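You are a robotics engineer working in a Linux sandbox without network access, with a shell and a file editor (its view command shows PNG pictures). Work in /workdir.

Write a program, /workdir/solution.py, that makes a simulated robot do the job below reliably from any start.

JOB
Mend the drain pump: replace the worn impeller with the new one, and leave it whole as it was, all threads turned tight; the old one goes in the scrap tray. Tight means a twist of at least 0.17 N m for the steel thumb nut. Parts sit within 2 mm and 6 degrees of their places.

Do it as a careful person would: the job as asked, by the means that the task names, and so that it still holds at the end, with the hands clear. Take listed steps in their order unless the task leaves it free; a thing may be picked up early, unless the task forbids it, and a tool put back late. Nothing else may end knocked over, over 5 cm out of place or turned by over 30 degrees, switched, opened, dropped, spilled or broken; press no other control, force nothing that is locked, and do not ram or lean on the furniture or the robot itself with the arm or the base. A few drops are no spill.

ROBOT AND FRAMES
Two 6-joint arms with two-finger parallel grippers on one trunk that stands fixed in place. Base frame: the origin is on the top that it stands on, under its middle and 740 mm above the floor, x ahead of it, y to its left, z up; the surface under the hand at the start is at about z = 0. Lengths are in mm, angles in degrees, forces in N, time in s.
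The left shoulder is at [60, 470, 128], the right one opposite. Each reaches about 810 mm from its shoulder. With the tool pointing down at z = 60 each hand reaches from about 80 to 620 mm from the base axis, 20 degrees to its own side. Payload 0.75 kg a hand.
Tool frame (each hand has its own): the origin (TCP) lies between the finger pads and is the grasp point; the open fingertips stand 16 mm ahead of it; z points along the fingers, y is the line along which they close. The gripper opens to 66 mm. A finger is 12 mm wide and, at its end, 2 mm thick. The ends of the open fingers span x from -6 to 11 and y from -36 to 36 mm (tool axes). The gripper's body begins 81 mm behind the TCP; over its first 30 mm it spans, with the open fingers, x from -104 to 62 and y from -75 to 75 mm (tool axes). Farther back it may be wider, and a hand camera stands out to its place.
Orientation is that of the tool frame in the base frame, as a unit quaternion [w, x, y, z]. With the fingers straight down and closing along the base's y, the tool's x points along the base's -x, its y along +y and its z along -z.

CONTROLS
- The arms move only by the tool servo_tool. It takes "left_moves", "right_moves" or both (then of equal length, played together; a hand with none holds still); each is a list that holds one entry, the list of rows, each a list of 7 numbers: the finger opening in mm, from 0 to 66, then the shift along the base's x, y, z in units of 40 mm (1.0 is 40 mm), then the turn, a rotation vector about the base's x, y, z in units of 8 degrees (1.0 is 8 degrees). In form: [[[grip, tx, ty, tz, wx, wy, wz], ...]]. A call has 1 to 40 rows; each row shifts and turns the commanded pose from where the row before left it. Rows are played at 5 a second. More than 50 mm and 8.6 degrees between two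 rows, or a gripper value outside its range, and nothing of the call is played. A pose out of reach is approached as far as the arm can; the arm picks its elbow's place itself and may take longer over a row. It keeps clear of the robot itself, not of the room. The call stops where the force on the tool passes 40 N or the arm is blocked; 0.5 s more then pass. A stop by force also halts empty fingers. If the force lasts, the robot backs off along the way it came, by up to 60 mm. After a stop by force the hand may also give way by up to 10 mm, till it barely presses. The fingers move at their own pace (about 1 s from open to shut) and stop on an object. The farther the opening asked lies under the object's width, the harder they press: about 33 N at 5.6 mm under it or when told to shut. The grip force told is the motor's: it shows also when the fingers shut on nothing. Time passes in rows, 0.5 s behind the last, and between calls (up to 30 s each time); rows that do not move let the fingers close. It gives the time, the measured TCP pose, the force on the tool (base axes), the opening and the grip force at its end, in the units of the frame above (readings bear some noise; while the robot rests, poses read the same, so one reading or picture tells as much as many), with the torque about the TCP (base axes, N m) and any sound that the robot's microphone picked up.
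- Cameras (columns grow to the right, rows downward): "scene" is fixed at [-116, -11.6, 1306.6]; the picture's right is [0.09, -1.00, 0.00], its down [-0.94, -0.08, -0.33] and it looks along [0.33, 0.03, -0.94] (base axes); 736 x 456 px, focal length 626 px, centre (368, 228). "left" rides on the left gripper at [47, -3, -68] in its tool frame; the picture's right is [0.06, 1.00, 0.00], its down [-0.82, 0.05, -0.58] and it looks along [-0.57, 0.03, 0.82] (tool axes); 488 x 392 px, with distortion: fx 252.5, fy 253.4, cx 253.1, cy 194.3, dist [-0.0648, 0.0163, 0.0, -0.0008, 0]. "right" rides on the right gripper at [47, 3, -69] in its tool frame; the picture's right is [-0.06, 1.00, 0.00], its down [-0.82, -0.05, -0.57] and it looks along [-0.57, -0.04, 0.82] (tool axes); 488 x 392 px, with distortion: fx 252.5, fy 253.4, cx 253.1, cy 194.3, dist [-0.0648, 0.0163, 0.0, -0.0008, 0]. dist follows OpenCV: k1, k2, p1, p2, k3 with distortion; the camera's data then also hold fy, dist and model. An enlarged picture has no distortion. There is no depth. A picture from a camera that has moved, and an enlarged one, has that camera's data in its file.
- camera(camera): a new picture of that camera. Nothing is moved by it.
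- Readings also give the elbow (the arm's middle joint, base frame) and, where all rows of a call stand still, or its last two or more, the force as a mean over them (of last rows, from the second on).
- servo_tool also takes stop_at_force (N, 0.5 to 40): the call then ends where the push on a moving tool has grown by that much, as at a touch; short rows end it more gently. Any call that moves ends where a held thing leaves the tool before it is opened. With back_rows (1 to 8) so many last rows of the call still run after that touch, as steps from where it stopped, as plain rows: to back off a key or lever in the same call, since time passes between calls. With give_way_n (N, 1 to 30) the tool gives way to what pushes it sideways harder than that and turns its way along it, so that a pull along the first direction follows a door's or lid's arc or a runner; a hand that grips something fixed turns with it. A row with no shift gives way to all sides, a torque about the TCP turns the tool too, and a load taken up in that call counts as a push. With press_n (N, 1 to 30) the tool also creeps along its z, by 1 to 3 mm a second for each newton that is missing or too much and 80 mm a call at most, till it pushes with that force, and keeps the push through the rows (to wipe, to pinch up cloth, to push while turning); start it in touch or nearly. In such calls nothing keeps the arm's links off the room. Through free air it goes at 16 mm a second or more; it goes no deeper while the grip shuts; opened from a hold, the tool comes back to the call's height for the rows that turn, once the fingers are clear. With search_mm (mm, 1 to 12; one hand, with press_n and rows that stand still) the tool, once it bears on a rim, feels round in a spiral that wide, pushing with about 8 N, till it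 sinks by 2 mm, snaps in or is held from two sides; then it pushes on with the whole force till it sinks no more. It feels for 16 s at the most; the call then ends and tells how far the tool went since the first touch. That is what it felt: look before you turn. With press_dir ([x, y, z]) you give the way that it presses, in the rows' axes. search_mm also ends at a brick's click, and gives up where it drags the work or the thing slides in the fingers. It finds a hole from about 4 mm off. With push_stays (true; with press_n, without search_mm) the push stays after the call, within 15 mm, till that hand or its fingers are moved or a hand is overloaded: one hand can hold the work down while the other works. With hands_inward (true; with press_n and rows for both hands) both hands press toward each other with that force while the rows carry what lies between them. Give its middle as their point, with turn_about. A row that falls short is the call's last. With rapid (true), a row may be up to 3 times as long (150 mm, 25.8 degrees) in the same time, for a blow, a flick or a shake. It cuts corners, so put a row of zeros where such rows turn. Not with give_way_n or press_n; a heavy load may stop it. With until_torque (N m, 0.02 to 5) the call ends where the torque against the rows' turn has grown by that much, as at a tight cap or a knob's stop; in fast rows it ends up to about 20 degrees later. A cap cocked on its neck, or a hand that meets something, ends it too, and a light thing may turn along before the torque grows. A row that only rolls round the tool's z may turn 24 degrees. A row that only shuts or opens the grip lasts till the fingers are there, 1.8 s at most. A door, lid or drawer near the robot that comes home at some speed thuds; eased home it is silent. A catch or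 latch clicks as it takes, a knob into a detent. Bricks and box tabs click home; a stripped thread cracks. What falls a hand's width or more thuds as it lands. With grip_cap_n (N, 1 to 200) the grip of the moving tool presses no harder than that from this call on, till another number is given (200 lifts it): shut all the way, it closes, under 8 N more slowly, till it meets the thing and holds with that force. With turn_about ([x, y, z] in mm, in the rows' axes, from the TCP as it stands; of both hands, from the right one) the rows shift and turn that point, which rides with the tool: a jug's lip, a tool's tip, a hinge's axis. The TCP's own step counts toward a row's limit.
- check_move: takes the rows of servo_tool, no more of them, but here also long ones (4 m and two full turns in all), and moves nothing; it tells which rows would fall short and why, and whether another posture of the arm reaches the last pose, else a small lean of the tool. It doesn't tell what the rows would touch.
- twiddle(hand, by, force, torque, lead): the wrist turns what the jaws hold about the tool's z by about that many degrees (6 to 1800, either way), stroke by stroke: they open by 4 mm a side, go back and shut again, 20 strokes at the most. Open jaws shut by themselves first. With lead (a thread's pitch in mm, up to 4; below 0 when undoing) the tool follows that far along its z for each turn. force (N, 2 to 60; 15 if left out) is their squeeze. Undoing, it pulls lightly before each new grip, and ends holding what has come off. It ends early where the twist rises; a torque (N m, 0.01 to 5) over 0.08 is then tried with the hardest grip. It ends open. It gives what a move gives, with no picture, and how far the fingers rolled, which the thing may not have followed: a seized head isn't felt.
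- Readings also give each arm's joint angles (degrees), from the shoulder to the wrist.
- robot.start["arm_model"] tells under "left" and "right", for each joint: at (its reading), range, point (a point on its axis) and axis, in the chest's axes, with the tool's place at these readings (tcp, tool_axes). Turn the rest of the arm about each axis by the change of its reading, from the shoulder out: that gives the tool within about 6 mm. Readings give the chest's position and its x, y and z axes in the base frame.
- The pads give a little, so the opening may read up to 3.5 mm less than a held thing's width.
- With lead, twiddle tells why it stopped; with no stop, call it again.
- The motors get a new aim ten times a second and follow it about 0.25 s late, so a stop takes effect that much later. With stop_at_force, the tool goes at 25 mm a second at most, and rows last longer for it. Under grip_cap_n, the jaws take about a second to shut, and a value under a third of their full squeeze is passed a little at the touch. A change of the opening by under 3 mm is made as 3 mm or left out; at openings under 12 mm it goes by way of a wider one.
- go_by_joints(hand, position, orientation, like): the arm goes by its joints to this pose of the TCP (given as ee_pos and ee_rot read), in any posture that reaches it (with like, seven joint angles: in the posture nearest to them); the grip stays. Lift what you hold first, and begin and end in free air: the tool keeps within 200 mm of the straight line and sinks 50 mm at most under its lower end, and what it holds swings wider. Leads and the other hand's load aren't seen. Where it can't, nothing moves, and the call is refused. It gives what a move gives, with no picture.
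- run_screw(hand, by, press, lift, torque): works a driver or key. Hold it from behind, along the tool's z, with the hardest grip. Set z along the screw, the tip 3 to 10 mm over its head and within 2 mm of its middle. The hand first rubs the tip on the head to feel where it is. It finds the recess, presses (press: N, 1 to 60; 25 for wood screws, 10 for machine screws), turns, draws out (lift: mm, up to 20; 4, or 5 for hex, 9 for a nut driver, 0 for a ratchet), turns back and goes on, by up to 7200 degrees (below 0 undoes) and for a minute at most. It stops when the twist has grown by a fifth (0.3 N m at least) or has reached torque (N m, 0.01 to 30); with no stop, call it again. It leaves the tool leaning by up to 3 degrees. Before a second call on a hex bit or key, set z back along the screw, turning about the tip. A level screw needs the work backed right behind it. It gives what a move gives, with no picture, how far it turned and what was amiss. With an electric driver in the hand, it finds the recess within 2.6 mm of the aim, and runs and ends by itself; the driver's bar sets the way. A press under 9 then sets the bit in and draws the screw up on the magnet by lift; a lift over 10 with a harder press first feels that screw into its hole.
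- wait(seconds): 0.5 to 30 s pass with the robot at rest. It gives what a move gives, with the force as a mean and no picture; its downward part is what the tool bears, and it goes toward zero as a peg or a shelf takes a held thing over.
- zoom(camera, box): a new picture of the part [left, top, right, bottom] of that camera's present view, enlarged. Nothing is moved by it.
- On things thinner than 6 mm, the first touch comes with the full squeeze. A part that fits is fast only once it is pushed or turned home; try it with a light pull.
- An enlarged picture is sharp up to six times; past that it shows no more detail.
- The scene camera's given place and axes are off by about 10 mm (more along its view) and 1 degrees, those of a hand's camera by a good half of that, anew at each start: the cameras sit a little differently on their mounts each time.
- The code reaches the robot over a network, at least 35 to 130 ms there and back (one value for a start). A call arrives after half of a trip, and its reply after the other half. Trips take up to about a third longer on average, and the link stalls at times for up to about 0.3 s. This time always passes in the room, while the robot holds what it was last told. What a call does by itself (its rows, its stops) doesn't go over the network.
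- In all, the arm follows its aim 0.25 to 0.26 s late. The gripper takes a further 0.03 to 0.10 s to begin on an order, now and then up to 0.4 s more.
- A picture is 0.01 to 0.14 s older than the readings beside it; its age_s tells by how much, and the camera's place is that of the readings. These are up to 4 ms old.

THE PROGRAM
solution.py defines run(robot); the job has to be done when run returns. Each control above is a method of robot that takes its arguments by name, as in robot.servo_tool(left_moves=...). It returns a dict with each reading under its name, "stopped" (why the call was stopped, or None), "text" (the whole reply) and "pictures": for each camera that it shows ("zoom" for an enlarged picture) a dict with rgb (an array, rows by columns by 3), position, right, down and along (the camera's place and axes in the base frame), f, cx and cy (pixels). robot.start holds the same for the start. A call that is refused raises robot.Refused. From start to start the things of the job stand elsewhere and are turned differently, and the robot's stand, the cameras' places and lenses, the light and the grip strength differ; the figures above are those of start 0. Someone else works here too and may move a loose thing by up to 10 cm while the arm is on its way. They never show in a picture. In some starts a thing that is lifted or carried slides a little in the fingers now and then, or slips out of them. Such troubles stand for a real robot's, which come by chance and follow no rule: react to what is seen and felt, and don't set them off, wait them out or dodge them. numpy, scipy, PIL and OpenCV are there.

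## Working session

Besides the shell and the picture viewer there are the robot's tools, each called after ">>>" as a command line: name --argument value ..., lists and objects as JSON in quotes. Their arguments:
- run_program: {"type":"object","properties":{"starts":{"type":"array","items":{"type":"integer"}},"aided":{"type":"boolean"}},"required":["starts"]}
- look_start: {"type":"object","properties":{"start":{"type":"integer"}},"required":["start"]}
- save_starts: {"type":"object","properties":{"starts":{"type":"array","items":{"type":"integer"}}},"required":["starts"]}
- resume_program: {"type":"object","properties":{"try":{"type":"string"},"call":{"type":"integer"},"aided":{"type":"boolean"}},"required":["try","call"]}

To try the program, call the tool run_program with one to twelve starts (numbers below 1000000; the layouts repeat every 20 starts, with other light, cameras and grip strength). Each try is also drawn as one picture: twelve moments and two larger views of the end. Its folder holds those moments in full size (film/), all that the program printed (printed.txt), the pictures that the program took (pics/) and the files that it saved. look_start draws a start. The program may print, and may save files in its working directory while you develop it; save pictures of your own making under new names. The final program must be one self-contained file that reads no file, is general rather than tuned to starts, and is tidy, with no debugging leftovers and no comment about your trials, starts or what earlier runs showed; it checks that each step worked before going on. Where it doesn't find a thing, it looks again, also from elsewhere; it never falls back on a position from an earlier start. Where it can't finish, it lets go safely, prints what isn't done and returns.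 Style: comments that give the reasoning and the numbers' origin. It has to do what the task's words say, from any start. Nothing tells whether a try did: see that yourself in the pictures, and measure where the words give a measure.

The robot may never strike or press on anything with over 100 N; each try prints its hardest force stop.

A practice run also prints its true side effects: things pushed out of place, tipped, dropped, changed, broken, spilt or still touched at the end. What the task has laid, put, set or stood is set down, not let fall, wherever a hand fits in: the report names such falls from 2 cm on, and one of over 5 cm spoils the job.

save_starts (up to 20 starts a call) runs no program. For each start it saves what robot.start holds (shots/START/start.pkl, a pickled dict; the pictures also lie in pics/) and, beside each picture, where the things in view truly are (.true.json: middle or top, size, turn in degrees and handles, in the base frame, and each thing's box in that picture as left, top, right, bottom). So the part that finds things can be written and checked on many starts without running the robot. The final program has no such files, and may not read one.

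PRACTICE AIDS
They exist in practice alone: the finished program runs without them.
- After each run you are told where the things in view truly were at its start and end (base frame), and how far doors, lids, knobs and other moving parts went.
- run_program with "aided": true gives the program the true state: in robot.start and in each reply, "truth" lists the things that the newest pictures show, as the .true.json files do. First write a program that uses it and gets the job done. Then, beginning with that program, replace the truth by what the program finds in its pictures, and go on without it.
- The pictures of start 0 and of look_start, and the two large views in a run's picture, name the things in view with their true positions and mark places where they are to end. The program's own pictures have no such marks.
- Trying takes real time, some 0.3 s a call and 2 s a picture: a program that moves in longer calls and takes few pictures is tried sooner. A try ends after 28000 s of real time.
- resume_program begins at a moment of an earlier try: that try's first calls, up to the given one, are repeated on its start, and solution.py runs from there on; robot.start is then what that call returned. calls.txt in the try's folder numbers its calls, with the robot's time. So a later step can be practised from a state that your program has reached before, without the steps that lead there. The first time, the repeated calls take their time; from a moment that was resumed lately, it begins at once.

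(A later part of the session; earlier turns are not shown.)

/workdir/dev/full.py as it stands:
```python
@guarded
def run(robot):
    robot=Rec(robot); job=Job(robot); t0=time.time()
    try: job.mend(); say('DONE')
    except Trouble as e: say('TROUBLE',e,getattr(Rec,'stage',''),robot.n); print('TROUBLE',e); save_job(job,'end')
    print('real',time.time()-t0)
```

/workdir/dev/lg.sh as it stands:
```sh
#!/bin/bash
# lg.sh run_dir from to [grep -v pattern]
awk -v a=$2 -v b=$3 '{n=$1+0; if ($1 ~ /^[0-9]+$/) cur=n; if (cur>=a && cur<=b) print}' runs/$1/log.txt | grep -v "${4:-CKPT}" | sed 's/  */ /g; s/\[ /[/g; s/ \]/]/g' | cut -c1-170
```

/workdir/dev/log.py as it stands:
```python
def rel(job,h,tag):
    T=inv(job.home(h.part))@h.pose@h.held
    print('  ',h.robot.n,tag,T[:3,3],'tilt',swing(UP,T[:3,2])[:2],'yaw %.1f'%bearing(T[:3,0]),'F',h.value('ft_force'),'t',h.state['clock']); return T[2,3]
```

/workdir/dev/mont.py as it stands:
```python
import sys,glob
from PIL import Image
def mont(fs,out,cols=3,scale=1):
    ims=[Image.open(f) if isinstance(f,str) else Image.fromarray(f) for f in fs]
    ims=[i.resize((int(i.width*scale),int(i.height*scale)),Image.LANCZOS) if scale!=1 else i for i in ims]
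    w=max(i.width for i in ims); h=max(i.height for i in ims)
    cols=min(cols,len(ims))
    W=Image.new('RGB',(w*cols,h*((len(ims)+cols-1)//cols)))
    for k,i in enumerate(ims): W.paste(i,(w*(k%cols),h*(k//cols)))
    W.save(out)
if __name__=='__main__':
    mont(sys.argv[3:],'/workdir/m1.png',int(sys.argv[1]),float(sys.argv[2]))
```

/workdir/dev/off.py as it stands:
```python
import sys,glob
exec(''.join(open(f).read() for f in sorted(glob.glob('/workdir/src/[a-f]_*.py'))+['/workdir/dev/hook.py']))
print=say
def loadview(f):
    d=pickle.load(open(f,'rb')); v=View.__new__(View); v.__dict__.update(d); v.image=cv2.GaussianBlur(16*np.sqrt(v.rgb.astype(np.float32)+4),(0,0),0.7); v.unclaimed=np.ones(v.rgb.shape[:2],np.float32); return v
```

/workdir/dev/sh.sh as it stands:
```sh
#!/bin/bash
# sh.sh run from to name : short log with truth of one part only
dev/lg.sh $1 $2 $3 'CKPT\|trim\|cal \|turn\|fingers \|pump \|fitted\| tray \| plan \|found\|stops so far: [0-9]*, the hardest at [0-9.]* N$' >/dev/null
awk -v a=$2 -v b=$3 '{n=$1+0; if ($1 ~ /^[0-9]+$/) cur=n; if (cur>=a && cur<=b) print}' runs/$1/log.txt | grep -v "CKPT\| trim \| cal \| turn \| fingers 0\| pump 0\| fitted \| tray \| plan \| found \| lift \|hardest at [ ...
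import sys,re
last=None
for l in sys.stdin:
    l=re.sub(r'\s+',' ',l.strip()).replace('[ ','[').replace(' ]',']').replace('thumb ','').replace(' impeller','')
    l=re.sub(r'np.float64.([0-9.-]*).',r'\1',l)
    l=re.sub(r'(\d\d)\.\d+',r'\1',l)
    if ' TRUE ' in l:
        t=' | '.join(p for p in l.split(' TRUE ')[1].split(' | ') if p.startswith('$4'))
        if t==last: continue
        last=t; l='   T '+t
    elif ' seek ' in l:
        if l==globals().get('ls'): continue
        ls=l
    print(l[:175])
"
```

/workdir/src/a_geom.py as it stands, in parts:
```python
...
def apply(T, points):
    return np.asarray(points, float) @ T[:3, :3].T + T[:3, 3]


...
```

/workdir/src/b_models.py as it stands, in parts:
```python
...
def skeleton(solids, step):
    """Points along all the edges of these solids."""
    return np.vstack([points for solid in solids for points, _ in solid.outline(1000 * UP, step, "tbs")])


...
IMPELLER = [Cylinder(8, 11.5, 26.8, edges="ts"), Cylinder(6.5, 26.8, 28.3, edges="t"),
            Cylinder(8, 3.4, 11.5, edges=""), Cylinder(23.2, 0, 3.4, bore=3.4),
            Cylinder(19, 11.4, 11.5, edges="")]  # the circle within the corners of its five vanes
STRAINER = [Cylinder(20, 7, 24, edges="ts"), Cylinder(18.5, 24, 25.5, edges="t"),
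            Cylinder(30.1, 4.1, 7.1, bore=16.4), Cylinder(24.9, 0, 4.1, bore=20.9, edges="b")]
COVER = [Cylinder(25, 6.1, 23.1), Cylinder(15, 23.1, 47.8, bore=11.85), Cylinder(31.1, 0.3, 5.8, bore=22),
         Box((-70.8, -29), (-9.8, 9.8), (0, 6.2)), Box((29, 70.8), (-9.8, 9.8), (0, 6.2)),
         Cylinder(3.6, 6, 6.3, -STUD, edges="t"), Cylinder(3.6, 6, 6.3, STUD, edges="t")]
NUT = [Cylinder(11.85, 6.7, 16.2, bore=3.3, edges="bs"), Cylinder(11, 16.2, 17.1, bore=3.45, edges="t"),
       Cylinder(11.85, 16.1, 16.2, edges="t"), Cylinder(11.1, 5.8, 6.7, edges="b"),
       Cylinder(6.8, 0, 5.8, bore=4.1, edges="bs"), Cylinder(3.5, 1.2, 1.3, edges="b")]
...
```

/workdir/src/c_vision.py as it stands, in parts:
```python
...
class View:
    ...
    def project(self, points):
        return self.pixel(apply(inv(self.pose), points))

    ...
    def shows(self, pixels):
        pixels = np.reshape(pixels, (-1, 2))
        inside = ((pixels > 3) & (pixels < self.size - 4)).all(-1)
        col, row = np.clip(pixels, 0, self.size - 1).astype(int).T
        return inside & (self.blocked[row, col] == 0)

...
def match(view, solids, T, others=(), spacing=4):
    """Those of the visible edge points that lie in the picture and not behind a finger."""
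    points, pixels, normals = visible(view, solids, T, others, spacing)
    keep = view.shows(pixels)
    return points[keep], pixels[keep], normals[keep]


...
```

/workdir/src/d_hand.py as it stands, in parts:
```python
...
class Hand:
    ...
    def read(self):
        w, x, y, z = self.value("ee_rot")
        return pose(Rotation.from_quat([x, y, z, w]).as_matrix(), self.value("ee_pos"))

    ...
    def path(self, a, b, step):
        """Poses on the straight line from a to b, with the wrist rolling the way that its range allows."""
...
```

>>> run_program --starts '[30,31,32,33,34,35,36,37,38,39,40,27]' --aided true

```text
start 30: the program ran to its end; ended at 834 s after 490 calls; force stops 0; side effects: none; picture: runs/038_start30/film.png
truly, at the start (base frame, mm): pump motor middle [284.0, -50.0, 56.0], turned -132.0 degrees; new impeller middle [345.0, 240.0, 18.0], turned -101.0 degrees; lint strainer middle [282.0, -47.0, 95.0], turned -132.0 degrees; pump cover middle [282.0, -47.0, 113.0], turned -132.0 degrees; steel thumb nut middle [321.0, -2.0, 103.0], turned -132.0 degrees; steel thumb nut middle [242.0, -92.0, 103.0], turned -132.0 degrees; scrap tray top [356.0, -347.0, 4.0], turned -88.0 degrees; scrap tray middle [356.0, -347.0, 18.0], turned -88.0 degrees; pump leaflet middle [546.0, -95.0, 133.0], turned -90.0 degrees; pump parts tray middle [346.0, 301.0, 8.0], turned -101.0 degrees
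truly, at the end (base frame, mm): pump motor middle [282.0, -57.0, 56.0], turned -133.0 degrees; new impeller middle [279.0, -54.0, 82.0], turned 135.0 degrees; lint strainer middle [147.0, 63.0, 13.0], turned -70.0 degrees; pump cover middle [163.0, -145.0, 24.0], turned -32.0 degrees; steel thumb nut middle [371.0, -208.0, 9.0], turned -4.0 degrees; steel thumb nut middle [290.0, -224.0, 9.0], turned -42.0 degrees; worn impeller middle [355.0, -349.0, 18.0], turned -77.0 degrees; scrap tray top [357.0, -347.0, 4.0], turned -88.0 degrees; pump parts tray middle [346.0, 301.0, 8.0], turned -101.0 degrees; pump leaflet middle [546.0, -95.0, 133.0], turned -90.0 degrees
MISHAP 334 the strainer is not where it was do>put_on>fetch>take>reach_for>see
MISHAP 360 the strainer is not where it was do>put_on>fetch>take>reach_for>see
MISHAP 386 the strainer is not where it was do>put_on>fetch>take>reach_for>see
MISHAP 412 the strainer is not where it was do>put_on>fetch>take>reach_for>see
MISHAP 438 the strainer is not where it was do>put_on>fetch>take>reach_for>see
MISHAP 464 the strainer is not where it was do>put_on>fetch>take>reach_for>see
MISHAP 490 the strainer is not where it was do>put_on>fetch>take>reach_for>see
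TROUBLE the strainer is not where it was (7, 'put_on', 'strainer') 490

start 31: the program ran to its end; ended at 874 s after 597 calls; force stops 0; side effects: none; picture: runs/038_start31/film.png
truly, at the start (base frame, mm): pump motor middle [337.0, 80.0, 56.0], turned -121.0 degrees; new impeller middle [340.0, 340.0, 18.0], turned -79.0 degrees; lint strainer middle [334.0, 82.0, 95.0], turned -121.0 degrees; pump cover middle [334.0, 82.0, 113.0], turned -121.0 degrees; steel thumb nut middle [364.0, 134.0, 103.0], turned -121.0 degrees; steel thumb nut middle [303.0, 31.0, 103.0], turned -121.0 degrees; scrap tray top [344.0, -179.0, 4.0], turned -67.0 degrees; scrap tray middle [344.0, -179.0, 18.0], turned -67.0 degrees; pump leaflet middle [575.0, -68.0, 133.0], turned -82.0 degrees; pump parts tray middle [318.0, 397.0, 8.0], turned -79.0 degrees
truly, at the end (base frame, mm): pump motor middle [334.0, 85.0, 56.0], turned -120.0 degrees; new impeller middle [332.0, 86.0, 82.0], turned -111.0 degrees; pump cover middle [332.0, 88.0, 113.0], turned -121.0 degrees; steel thumb nut middle [301.0, 35.0, 103.0], turned -84.0 degrees; worn impeller middle [343.0, -177.0, 18.0], turned -173.0 degrees; scrap tray top [344.0, -179.0, 4.0], turned -67.0 degrees; pump parts tray middle [318.0, 397.0, 8.0], turned -79.0 degrees; scrap tray middle [344.0, -179.0, 18.0], turned -67.0 degrees
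DONE

start 32: the program ran to its end; ended at 846 s after 620 calls; force stops 0; side effects: none; picture: runs/038_start32/film.png
truly, at the start (base frame, mm): pump motor middle [244.0, 44.0, 56.0], turned -156.0 degrees; new impeller middle [347.0, 300.0, 18.0], turned -89.0 degrees; pump cover middle [243.0, 47.0, 113.0], turned -156.0 degrees; steel thumb nut middle [298.0, 72.0, 103.0], turned -156.0 degrees; steel thumb nut middle [188.0, 23.0, 103.0], turned -156.0 degrees; scrap tray top [330.0, -272.0, 4.0], turned -89.0 degrees; scrap tray middle [330.0, -272.0, 18.0], turned -89.0 degrees; pump leaflet middle [562.0, -23.0, 133.0], turned -104.0 degrees; pump parts tray middle [336.0, 360.0, 8.0], turned -89.0 degrees
truly, at the end (base frame, mm): pump motor middle [242.0, 50.0, 56.0], turned -155.0 degrees; new impeller middle [240.0, 53.0, 82.0], turned -123.0 degrees; pump cover middle [241.0, 53.0, 113.0], turned -155.0 degrees; steel thumb nut middle [295.0, 78.0, 103.0], turned -82.0 degrees; steel thumb nut middle [186.0, 28.0, 103.0], turned -102.0 degrees; worn impeller middle [324.0, -275.0, 18.0], turned -51.0 degrees; scrap tray top [330.0, -272.0, 4.0], turned -89.0 degrees; pump parts tray middle [336.0, 360.0, 8.0], turned -89.0 degrees; scrap tray middle [330.0, -272.0, 18.0], turned -89.0 degrees
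DONE

start 33: the program ran to its end; ended at 989 s after 697 calls; force stops 0; side effects: none; picture: runs/038_start33/film.png
truly, at the start (base frame, mm): pump motor middle [224.0, -141.0, 56.0], turned -61.0 degrees; new impeller middle [306.0, 217.0, 18.0], turned -90.0 degrees; lint strainer middle [221.0, -143.0, 95.0], turned -61.0 degrees; pump cover middle [221.0, -143.0, 113.0], turned -61.0 degrees; steel thumb nut middle [192.0, -90.0, 103.0], turned -61.0 degrees; steel thumb nut middle [250.0, -195.0, 103.0], turned -61.0 degrees; scrap tray top [272.0, -342.0, 4.0], turned -88.0 degrees; scrap tray middle [272.0, -342.0, 18.0], turned -88.0 degrees; pump parts tray middle [297.0, 277.0, 8.0], turned -90.0 degrees; pump leaflet middle [509.0, -129.0, 133.0], turned -75.0 degrees
truly, at the end (base frame, mm): pump motor middle [209.0, -148.0, 56.0], turned -56.0 degrees; pump cover middle [206.0, -151.0, 113.0], turned -56.0 degrees; steel thumb nut middle [172.0, -101.0, 103.0], turned -21.0 degrees; steel thumb nut middle [240.0, -200.0, 103.0], turned -117.0 degrees; worn impeller middle [270.0, -344.0, 18.0], turned -90.0 degrees; scrap tray top [272.0, -342.0, 4.0], turned -88.0 degrees; scrap tray middle [272.0, -342.0, 18.0], turned -88.0 degrees; pump parts tray middle [297.0, 277.0, 8.0], turned -90.0 degrees; pump leaflet middle [509.0, -129.0, 133.0], turned -75.0 degrees
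MISHAP 357 the strainer does not sit right do>put_on
MISHAP 404 the strainer does not sit right do>put_on
DONE

start 34: the program ran to its end; ended at 888 s after 655 calls; force stops 0; side effects: none; picture: runs/038_start34/film.png
truly, at the start (base frame, mm): pump motor middle [235.0, 12.0, 56.0], turned -157.0 degrees; new impeller middle [368.0, 311.0, 18.0], turned -81.0 degrees; lint strainer middle [234.0, 15.0, 95.0], turned -157.0 degrees; pump cover middle [234.0, 15.0, 113.0], turned -157.0 degrees; steel thumb nut middle [289.0, 39.0, 103.0], turned -157.0 degrees; steel thumb nut middle [179.0, -8.0, 103.0], turned -157.0 degrees; scrap tray top [417.0, -258.0, 4.0], turned -72.0 degrees; pump leaflet middle [610.0, 50.0, 133.0], turned -90.0 degrees; scrap tray middle [417.0, -258.0, 18.0], turned -72.0 degrees; pump parts tray middle [348.0, 368.0, 8.0], turned -81.0 degrees
truly, at the end (base frame, mm): pump motor middle [235.0, 11.0, 56.0], turned -161.0 degrees; new impeller middle [234.0, 14.0, 82.0], turned -132.0 degrees; pump cover middle [235.0, 14.0, 113.0], turned -160.0 degrees; steel thumb nut middle [291.0, 34.0, 103.0], turned -54.0 degrees; steel thumb nut middle [177.0, -5.0, 103.0], turned -67.0 degrees; worn impeller middle [412.0, -257.0, 18.0], turned 165.0 degrees; scrap tray top [417.0, -258.0, 4.0], turned -72.0 degrees; pump parts tray middle [348.0, 368.0, 8.0], turned -81.0 degrees; scrap tray middle [417.0, -258.0, 18.0], turned -72.0 degrees
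DONE

start 35: the program ran to its end; ended at 877 s after 634 calls; force stops 0; side effects: none; picture: runs/038_start35/film.png
truly, at the start (base frame, mm): pump motor middle [402.0, -40.0, 56.0], turned -118.0 degrees; new impeller middle [308.0, 298.0, 18.0], turned -98.0 degrees; lint strainer middle [399.0, -38.0, 95.0], turned -118.0 degrees; pump cover middle [399.0, -38.0, 113.0], turned -118.0 degrees; steel thumb nut middle [427.0, 15.0, 103.0], turned -118.0 degrees; steel thumb nut middle [371.0, -91.0, 103.0], turned -118.0 degrees; scrap tray top [367.0, -261.0, 4.0], turned -59.0 degrees; scrap tray middle [367.0, -261.0, 18.0], turned -59.0 degrees; pump leaflet middle [608.0, 30.0, 133.0], turned -89.0 degrees; pump parts tray middle [307.0, 359.0, 8.0], turned -98.0 degrees
truly, at the end (base frame, mm): pump motor middle [397.0, -37.0, 56.0], turned -115.0 degrees; new impeller middle [394.0, -36.0, 82.0], turned -163.0 degrees; lint strainer middle [394.0, -36.0, 95.0], turned -115.0 degrees; pump cover middle [395.0, -35.0, 113.0], turned 64.0 degrees; steel thumb nut middle [420.0, 18.0, 103.0], turned -3.0 degrees; steel thumb nut middle [368.0, -90.0, 103.0], turned -23.0 degrees; worn impeller middle [370.0, -260.0, 18.0], turned -133.0 degrees; scrap tray top [367.0, -261.0, 4.0], turned -59.0 degrees; pump parts tray middle [307.0, 359.0, 8.0], turned -98.0 degrees; scrap tray middle [367.0, -261.0, 18.0], turned -59.0 degrees
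DONE

start 36: the program ran to its end; ended at 887 s after 603 calls; force stops 0; side effects: none; picture: runs/038_start36/film.png
truly, at the start (base frame, mm): pump motor middle [338.0, 15.0, 56.0], turned -45.0 degrees; new impeller middle [353.0, 335.0, 18.0], turned -86.0 degrees; lint strainer middle [335.0, 12.0, 95.0], turned -45.0 degrees; pump cover middle [335.0, 12.0, 113.0], turned -45.0 degrees; steel thumb nut middle [293.0, 54.0, 103.0], turned -45.0 degrees; steel thumb nut middle [377.0, -30.0, 103.0], turned -45.0 degrees; scrap tray top [364.0, -203.0, 4.0], turned -81.0 degrees; scrap tray middle [364.0, -203.0, 18.0], turned -81.0 degrees; pump leaflet middle [587.0, 14.0, 133.0], turned -91.0 degrees; pump parts tray middle [339.0, 394.0, 8.0], turned -86.0 degrees
truly, at the end (base frame, mm): pump motor middle [338.0, 12.0, 56.0], turned -47.0 degrees; new impeller middle [335.0, 10.0, 82.0], turned -130.0 degrees; pump cover middle [336.0, 9.0, 113.0], turned -48.0 degrees; steel thumb nut middle [295.0, 54.0, 103.0], turned 49.0 degrees; steel thumb nut middle [376.0, -34.0, 103.0], turned 67.0 degrees; worn impeller middle [360.0, -203.0, 18.0], turned -94.0 degrees; scrap tray top [364.0, -203.0, 4.0], turned -81.0 degrees; pump parts tray middle [339.0, 394.0, 8.0], turned -86.0 degrees; scrap tray middle [364.0, -203.0, 18.0], turned -81.0 degrees
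DONE

start 37: the program ran to its end; ended at 853 s after 610 calls; force stops 0; side effects: none; picture: runs/038_start37/film.png
truly, at the start (base frame, mm): pump motor middle [375.0, 42.0, 56.0], turned -79.0 degrees; new impeller middle [310.0, 300.0, 18.0], turned -96.0 degrees; lint strainer middle [371.0, 42.0, 95.0], turned -79.0 degrees; pump cover middle [371.0, 42.0, 113.0], turned -79.0 degrees; steel thumb nut middle [360.0, 100.0, 103.0], turned -79.0 degrees; steel thumb nut middle [383.0, -17.0, 103.0], turned -79.0 degrees; scrap tray top [331.0, -180.0, 4.0], turned -99.0 degrees; scrap tray middle [331.0, -180.0, 18.0], turned -99.0 degrees; pump parts tray middle [306.0, 360.0, 8.0], turned -96.0 degrees; pump leaflet middle [601.0, 17.0, 133.0], turned -85.0 degrees
truly, at the end (base frame, mm): pump motor middle [372.0, 43.0, 56.0], turned -80.0 degrees; new impeller middle [369.0, 42.0, 82.0], turned -128.0 degrees; lint strainer middle [369.0, 43.0, 95.0], turned -80.0 degrees; pump cover middle [368.0, 43.0, 113.0], turned 100.0 degrees; steel thumb nut middle [358.0, 101.0, 103.0], turned 26.0 degrees; steel thumb nut middle [380.0, -17.0, 103.0], turned 40.0 degrees; worn impeller middle [328.0, -176.0, 18.0], turned -144.0 degrees; scrap tray top [331.0, -180.0, 4.0], turned -99.0 degrees; pump parts tray middle [306.0, 360.0, 8.0], turned -96.0 degrees; scrap tray middle [331.0, -180.0, 18.0], turned -99.0 degrees
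DONE

start 38: the program ran to its end; ended at 1227 s after 810 calls; force stops 0; side effects: none; picture: runs/038_start38/film.png
truly, at the start (base frame, mm): pump motor middle [291.0, 72.0, 56.0], turned -42.0 degrees; new impeller middle [355.0, 288.0, 18.0], turned -96.0 degrees; lint strainer middle [288.0, 70.0, 95.0], turned -42.0 degrees; pump cover middle [288.0, 70.0, 113.0], turned -42.0 degrees; steel thumb nut middle [244.0, 109.0, 103.0], turned -42.0 degrees; steel thumb nut middle [333.0, 30.0, 103.0], turned -42.0 degrees; scrap tray top [407.0, -210.0, 4.0], turned -89.0 degrees; scrap tray middle [407.0, -210.0, 18.0], turned -89.0 degrees; pump parts tray middle [352.0, 348.0, 8.0], turned -96.0 degrees; pump leaflet middle [609.0, 15.0, 133.0], turned -90.0 degrees
truly, at the end (base frame, mm): pump motor middle [294.0, 79.0, 56.0], turned -41.0 degrees; lint strainer middle [292.0, 77.0, 95.0], turned -67.0 degrees; pump cover middle [291.0, 78.0, 113.0], turned -41.0 degrees; steel thumb nut middle [246.0, 116.0, 103.0], turned 1.0 degrees; steel thumb nut middle [337.0, 38.0, 103.0], turned 22.0 degrees; worn impeller middle [406.0, -213.0, 18.0], turned -106.0 degrees; scrap tray top [407.0, -210.0, 4.0], turned -89.0 degrees; pump parts tray middle [352.0, 348.0, 8.0], turned -96.0 degrees; scrap tray middle [407.0, -210.0, 18.0], turned -89.0 degrees
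MISHAP 210 the cover is not where it was do>set_aside>put_down>see
MISHAP 503 the thumb nut is not where it was do>screw_on>put_on>fetch>take>reach_for>see
DONE

start 39: the program ran to its end; ended at 903 s after 649 calls; force stops 0; side effects: none; picture: runs/038_start39/film.png
truly, at the start (base frame, mm): pump motor middle [280.0, 58.0, 56.0], turned -164.0 degrees; new impeller middle [320.0, 310.0, 18.0], turned -90.0 degrees; lint strainer middle [279.0, 61.0, 95.0], turned -164.0 degrees; pump cover middle [279.0, 61.0, 113.0], turned -164.0 degrees; steel thumb nut middle [337.0, 77.0, 103.0], turned -164.0 degrees; steel thumb nut middle [221.0, 45.0, 103.0], turned -164.0 degrees; scrap tray top [306.0, -288.0, 4.0], turned -107.0 degrees; pump parts tray middle [310.0, 370.0, 8.0], turned -90.0 degrees; scrap tray middle [306.0, -288.0, 18.0], turned -107.0 degrees; pump leaflet middle [609.0, -47.0, 133.0], turned -88.0 degrees
truly, at the end (base frame, mm): pump motor middle [278.0, 61.0, 56.0], turned -164.0 degrees; new impeller middle [278.0, 65.0, 82.0], turned -132.0 degrees; pump cover middle [278.0, 65.0, 113.0], turned -165.0 degrees; steel thumb nut middle [335.0, 81.0, 103.0], turned -61.0 degrees; steel thumb nut middle [220.0, 48.0, 103.0], turned -20.0 degrees; worn impeller middle [306.0, -287.0, 18.0], turned -178.0 degrees; scrap tray top [306.0, -288.0, 4.0], turned -107.0 degrees; scrap tray middle [306.0, -288.0, 18.0], turned -107.0 degrees; pump parts tray middle [310.0, 370.0, 8.0], turned -90.0 degrees
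DONE

start 40: the program ran to its end; ended at 986 s after 660 calls; force stops 0; side effects: none; picture: runs/038_start40/film.png
truly, at the start (base frame, mm): pump motor middle [369.0, -5.0, 56.0], turned -48.0 degrees; new impeller middle [316.0, 343.0, 18.0], turned -96.0 degrees; lint strainer middle [366.0, -7.0, 95.0], turned -48.0 degrees; pump cover middle [366.0, -7.0, 113.0], turned -48.0 degrees; steel thumb nut middle [326.0, 38.0, 103.0], turned -48.0 degrees; steel thumb nut middle [406.0, -52.0, 103.0], turned -48.0 degrees; scrap tray top [316.0, -222.0, 4.0], turned -90.0 degrees; scrap tray middle [316.0, -222.0, 18.0], turned -90.0 degrees; pump leaflet middle [587.0, 20.0, 133.0], turned -90.0 degrees; pump parts tray middle [313.0, 404.0, 8.0], turned -96.0 degrees
truly, at the end (base frame, mm): pump motor middle [364.0, 1.0, 56.0], turned -49.0 degrees; new impeller middle [361.0, -1.0, 82.0], turned 178.0 degrees; lint strainer middle [361.0, -1.0, 95.0], turned -46.0 degrees; pump cover middle [362.0, -1.0, 113.0], turned -49.0 degrees; steel thumb nut middle [322.0, 44.0, 103.0], turned 76.0 degrees; steel thumb nut middle [400.0, -47.0, 103.0], turned 64.0 degrees; worn impeller middle [313.0, -221.0, 18.0], turned -58.0 degrees; scrap tray top [316.0, -222.0, 4.0], turned -90.0 degrees; pump parts tray middle [313.0, 404.0, 8.0], turned -96.0 degrees; scrap tray middle [316.0, -222.0, 18.0], turned -90.0 degrees
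MISHAP 284 the new impeller has left the fingers do>put_on>insert>go>travel>move>play
MISHAP 383 the cover has left the fingers do>put_on>insert>go>travel>move>play
DONE

start 27: the program ran to its end; ended at 872 s after 619 calls; force stops 0; side effects: none; picture: runs/038_start27/film.png
truly, at the start (base frame, mm): pump motor middle [379.0, -62.0, 56.0], turned -45.0 degrees; new impeller middle [348.0, 277.0, 18.0], turned -98.0 degrees; lint strainer middle [376.0, -65.0, 95.0], turned -45.0 degrees; pump cover middle [376.0, -65.0, 113.0], turned -45.0 degrees; steel thumb nut middle [334.0, -23.0, 103.0], turned -45.0 degrees; steel thumb nut middle [419.0, -107.0, 103.0], turned -45.0 degrees; scrap tray top [417.0, -266.0, 4.0], turned -100.0 degrees; scrap tray middle [417.0, -266.0, 18.0], turned -100.0 degrees; pump leaflet middle [627.0, 4.0, 133.0], turned -90.0 degrees; pump parts tray middle [346.0, 337.0, 8.0], turned -98.0 degrees
truly, at the end (base frame, mm): pump motor middle [363.0, -75.0, 56.0], turned -36.0 degrees; new impeller middle [361.0, -77.0, 82.0], turned -160.0 degrees; lint strainer middle [361.0, -78.0, 95.0], turned -39.0 degrees; pump cover middle [362.0, -78.0, 113.0], turned -36.0 degrees; steel thumb nut middle [313.0, -42.0, 103.0], turned 44.0 degrees; steel thumb nut middle [409.0, -113.0, 103.0], turned -1.0 degrees; worn impeller middle [416.0, -263.0, 18.0], turned -64.0 degrees; scrap tray top [417.0, -266.0, 4.0], turned -100.0 degrees; pump parts tray middle [346.0, 337.0, 8.0], turned -98.0 degrees; scrap tray middle [417.0, -266.0, 18.0], turned -100.0 degrees
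DONE
```

```bash
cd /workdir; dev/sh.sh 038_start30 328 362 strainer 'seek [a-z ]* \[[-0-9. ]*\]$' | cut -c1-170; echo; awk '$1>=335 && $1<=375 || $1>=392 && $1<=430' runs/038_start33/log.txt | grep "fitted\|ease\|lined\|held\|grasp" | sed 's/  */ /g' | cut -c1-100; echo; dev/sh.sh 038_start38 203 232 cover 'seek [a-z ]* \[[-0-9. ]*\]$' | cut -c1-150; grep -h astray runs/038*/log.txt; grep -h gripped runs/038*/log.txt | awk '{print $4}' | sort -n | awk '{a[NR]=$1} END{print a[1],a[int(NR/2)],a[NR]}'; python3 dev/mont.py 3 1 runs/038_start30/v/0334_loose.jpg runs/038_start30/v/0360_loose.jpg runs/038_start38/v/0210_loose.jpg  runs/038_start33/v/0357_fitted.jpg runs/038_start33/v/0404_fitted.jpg
```

```text
328 520 ease 0.22 [1.37 2.7] [-1.5 -0.4 15] 0.0 19 2
329 TRUTH pump motor [284. -50. 56. -132. 0.] -> [283. -56. 56. -133. 0.]
=== STAGE 7 put_on strainer 332 524
332 524 grasp right 0.0 0 39 45 0.0
334 528 loose strainer 0.0
MISHAP 334 the strainer is not where it was do>put_on>fetch>take>reach_for>see
   T strainer 147 63 13 -70 0
353 560 seek strainer [148 69 0.] [146 64 12] -0.5 0.4 197 [(0, 200), (0, 190), (5, 180), (10, 120)]
357 567 seek strainer [146 64 0.] [145 64 12] -0.91 0.51 354 [(0, 350), (0, 340), (15, 190), (10, 180), (0, 170)]
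357 567 grasp right 0.0 0 39 45 0.0
360 580 loose strainer 0.0
MISHAP 360 the strainer is not where it was do>put_on>fetch>take>reach_for>see

338 535 held 0.91 [ 0.39 -1.47 10.4 ] [ 0.25 -0.69 0. ]
341 540 held 0.9 [ 0.08 -0.04 11.02] [ 0.22 -0.41 0. ]
350 548 lined 9 8.45 [0.18 0.14 0. ] [-0.26 -0.08 -0.02] [-1.6 -2.3 -1.6]
351 549 ease 5.69 [-1.86 -3.15] [-1.2 -1. 0.5] 7 4.24 0
352 550 ease 1.72 [-1.99 -3.35] [-1.1 0.5 9.3] 7 7.28 0
353 552 ease 1.5 [-2. -3.5] [1.2 5. 6.8] 0.0 7.05 1
357 556 fitted strainer 0.59 [ 1.43 -1.85 2.51] 1.24
372 580 fitted strainer 0.87 [-1.97 2.86 2.24] 4.83
372 580 grasp right 0 0 39 0.0 0.0
397 602 lined 11 5.46 [ 0.5 -0.81 0. ] [ 0.16 -0.07 -0.13] [-1.1 0.2 -1.4]
398 604 ease 5.22 [-2.52 -3.48] [-0.2 1. 0.9] 7 6.65 1
399 606 ease 1.37 [-1.97 -3.53] [-0.7 1.7 9.9] 7 9.8 0
400 607 ease 0.96 [-2.12 -3.64] [-0.9 2.9 8.2] 0.0 9.38 1
404 611 fitted strainer 0.67 [ 1.02 -1.54 4.14] 1.1
419 635 fitted strainer 0.9 [-1.78 2.95 2.16] 4.7
419 635 grasp right 0 0 39 0.0 0.0
430 647 held 0.92 [-3.27 -0.37 11.22] [ 0.09 -5.62 0. ]

204 329 held 0.9 [0.03 -0.02 10] [-0.07 -0.41 0.]
206 330 down 14 [0.3 -0.8 0.8]
207 332 down -0.0 [0.3 0. 4.2]
210 335 loose cover 0.0
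MISHAP 210 the cover is not where it was do>set_aside>put_down>see
   T cover 347 397 28 3 0
228 362 seek cover [360 396 0.] [349 397 25] 1.99 0.21 465 [(0, 470), (170, 220), (170, 180), (175, 150), (150, 130)]
232 375 seek cover [349 397 2.08] [350 398 27] 3.42 0.05 853 [(0, 850), (0, 840), (25, 320), (25, 300), (115, 190)]
=== STAGE 4 set_aside strainer 232 375
232 375 grasp left 0 0 39 -0.0 0.0
-1.0 -0.2 0.2
```

View /workdir/m1.png

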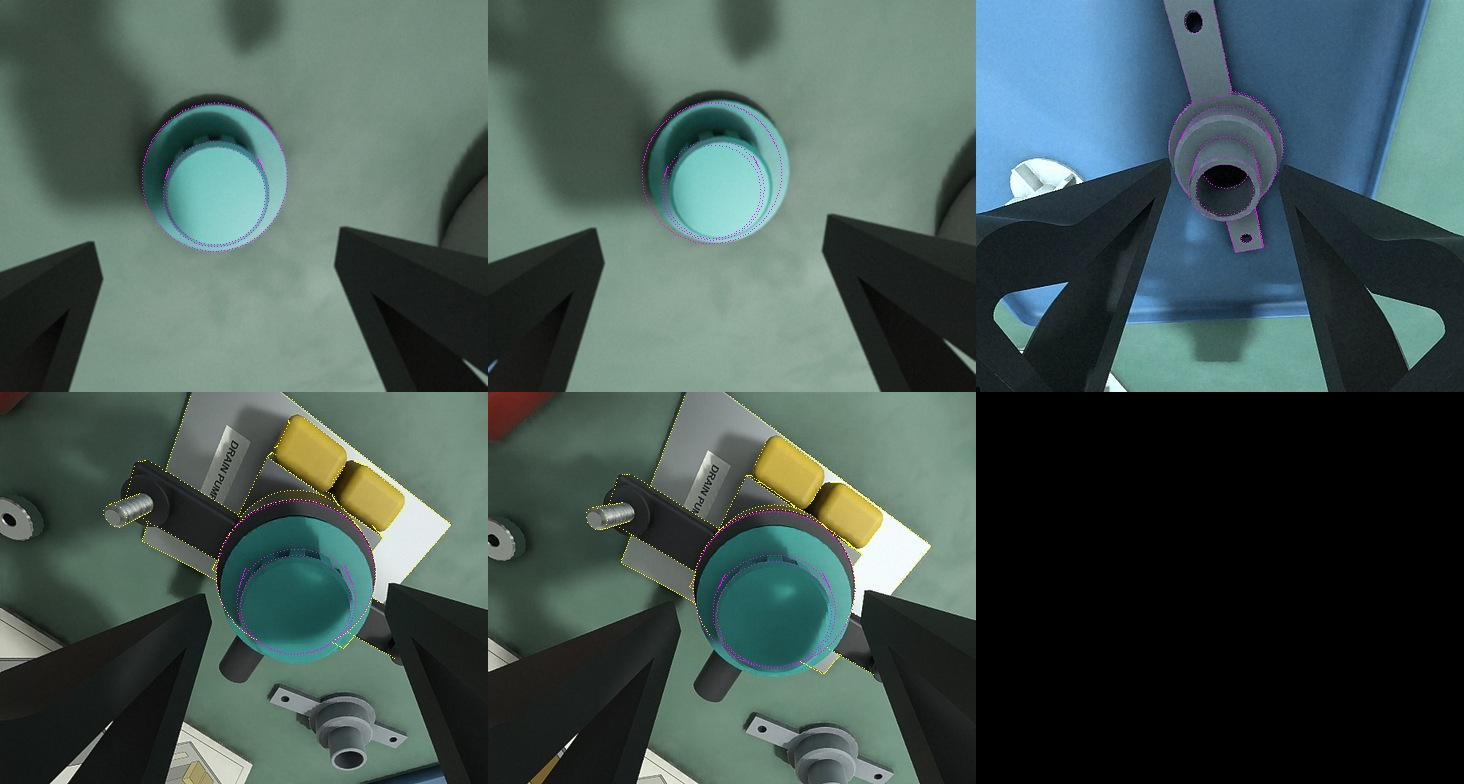

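```bash
cd /workdir && cat > /tmp/col.py <<'E'
exec(open('/workdir/dev/off.py').read())
import re
S={'thumb nut':NUT,'cover':COVER,'strainer':STRAINER,'worn impeller':IMPELLER,'new impeller':IMPELLER}
out={k:[] for k in S}
for r in sorted(glob.glob('/workdir/runs/03[678]_*')):
    for l in open(r+'/log.txt'):
        m=re.match(r'(\d+) \d+ (loose|fitted) (thumb nut|cover|strainer|worn impeller|new impeller) ([\d.]+)',l)
        if not m or 0<float(m[4])<0.72: continue
        if m[3]=='thumb nut' and int(m[1])%3: continue
        f=r+'/v/%04d_%s.pkl'%(int(m[1]),m[2])
        if not os.path.exists(f) or (float(m[4])==0 and r[-2:] not in('30',)): continue
        v=loadview(f); T=v.poses[0]; so=S[m[3]]
        inside=apply(T,np.vstack([s.middle+0.7*(skeleton([s],4)-s.middle) for s in so])); px=v.project(inside)
        col,row=px[v.shows(px)].astype(int).T; rgb=v.rgb[row,col]+3.
        if len(rgb)>5: out[m[3]].append([np.median(rgb[:,k]/rgb[:,0]) for k in (1,2)])
for k,a in out.items(): a=np.array(a); print(k,len(a),np.percentile(a[:,0],[0,2,50,98,100]),np.percentile(a[:,1],[0,2,50,98,100]))
E
python3 /tmp/col.py; python3 - <<'E'
import re,glob,numpy as np
rows={}
for r in sorted(glob.glob('/workdir/runs/03[278]_*')):
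    part=None; L=open(r+'/log.txt').read().split('\n')
    for i,l in enumerate(L):
        m=re.match(r'=== STAGE \d+ \w+ (.*) \d+ \d+',l)
        if m: part=m[1]
        if ' lined ' in l:
            e=[]
            for x in L[i+1:]:
                if ' ease ' in x:
                    n=[float(y) for y in re.findall(r'-?\d+\.?\d*(?:e-?\d+)?',x.split('ease')[1])]; e.append((n[0],np.hypot(n[1],n[2])))
                elif 'TRUTH' not in x: break
            rows.setdefault(part,[]).append((e[0][1],len(e),' lift ' in x or ' pull ' in x,e[-1][0],e[-1][1]))
for k,a in rows.items():
    a=np.array(a); print(k,len(a),'first offset pct',np.percentile(a[:,0],[25,50,75,90,100]).round(1),'steps',np.percentile(a[:,1],[50,90,100]),'retries',int(a[:,2].sum()),'last above',np.percentile(a[:,3],[0,50,90,100]).round(1))
E
grep -h "MISHAP" runs/03[1278]_*/log.txt | cut -d' ' -f3- | sed 's/ do>.*//' | cut -c1-60 | sort | uniq -c | sort -rn
```

```text
thumb nut 314 [0.96 0.97 1.02 1.19 1.19] [0.88 0.89 0.98 1.23 1.23]
cover 117 [0.99 0.99 1.05 1.19 1.24] [0.96 0.96 1.06 1.28 1.35]
strainer 135 [1.6  1.63 2.4  2.76 2.89] [1.55 1.57 2.26 2.76 2.97]
worn impeller 72 [0.75 0.76 0.81 0.89 0.96] [0.52 0.54 0.6  0.69 0.77]
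new impeller 130 [0.94 0.95 1.   1.11 1.15] [0.82 0.85 0.95 1.09 1.18]
new impeller 30 first offset pct [0.7 0.9 1.7 2.5 6.5] steps [6. 8. 9.] retries 1 last above [-3.2 -0.5  1.3  2.6]
strainer 30 first offset pct [0.4 0.8 1.7 2.6 4.3] steps [3. 4. 5.] retries 0 last above [-2.  -0.5  0.8  1.5]
cover 30 first offset pct [0.6 1.  1.3 1.7 3.6] steps [ 6.  8. 11.] retries 2 last above [-1.1  0.1  0.9 22.2]
thumb nut 56 first offset pct [0.6 0.8 1.3 1.9 3.4] steps [4. 6. 7.] retries 1 last above [ 5.   6.   6.8 16.5]
     10 the thumb nut is not where it was
     10 the strainer is not where it was
      6 the thumb nut has left the fingers
      3 the new impeller is not to be found standing on the table
      3 the cover has left the fingers
      2 the strainer does not sit right
      2 the right hand is stopped: stopped in row 1 (right hand): th
      2 the cover is not where it was
      1 the thumb nut does not sit right
      1 the right hand is stopped: stopped in row 7 (right hand): th
      1 the pump is not where it was
      1 the new impeller is not where it was
      1 the new impeller has left the fingers
      1 the new impeller does not sit right
      1 the fingers miss the strainer
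      1 a thumb nut is not on its stud
```

```bash
cd /workdir; wc -l src/*.py dev/hook.py dev/log.py dev/full.py; cat b.sh
```

```text
    82 src/a_geom.py
   116 src/b_models.py
   295 src/c_vision.py
   399 src/d_hand.py
   420 src/e_job.py
   461 src/f_work.py
    93 dev/hook.py
     3 dev/log.py
     6 dev/full.py
  1875 total
#!/bin/bash
cat src/[a-f]_*.py dev/hook.py dev/log.py $1 > solution.py; python3 -m py_compile solution.py
```

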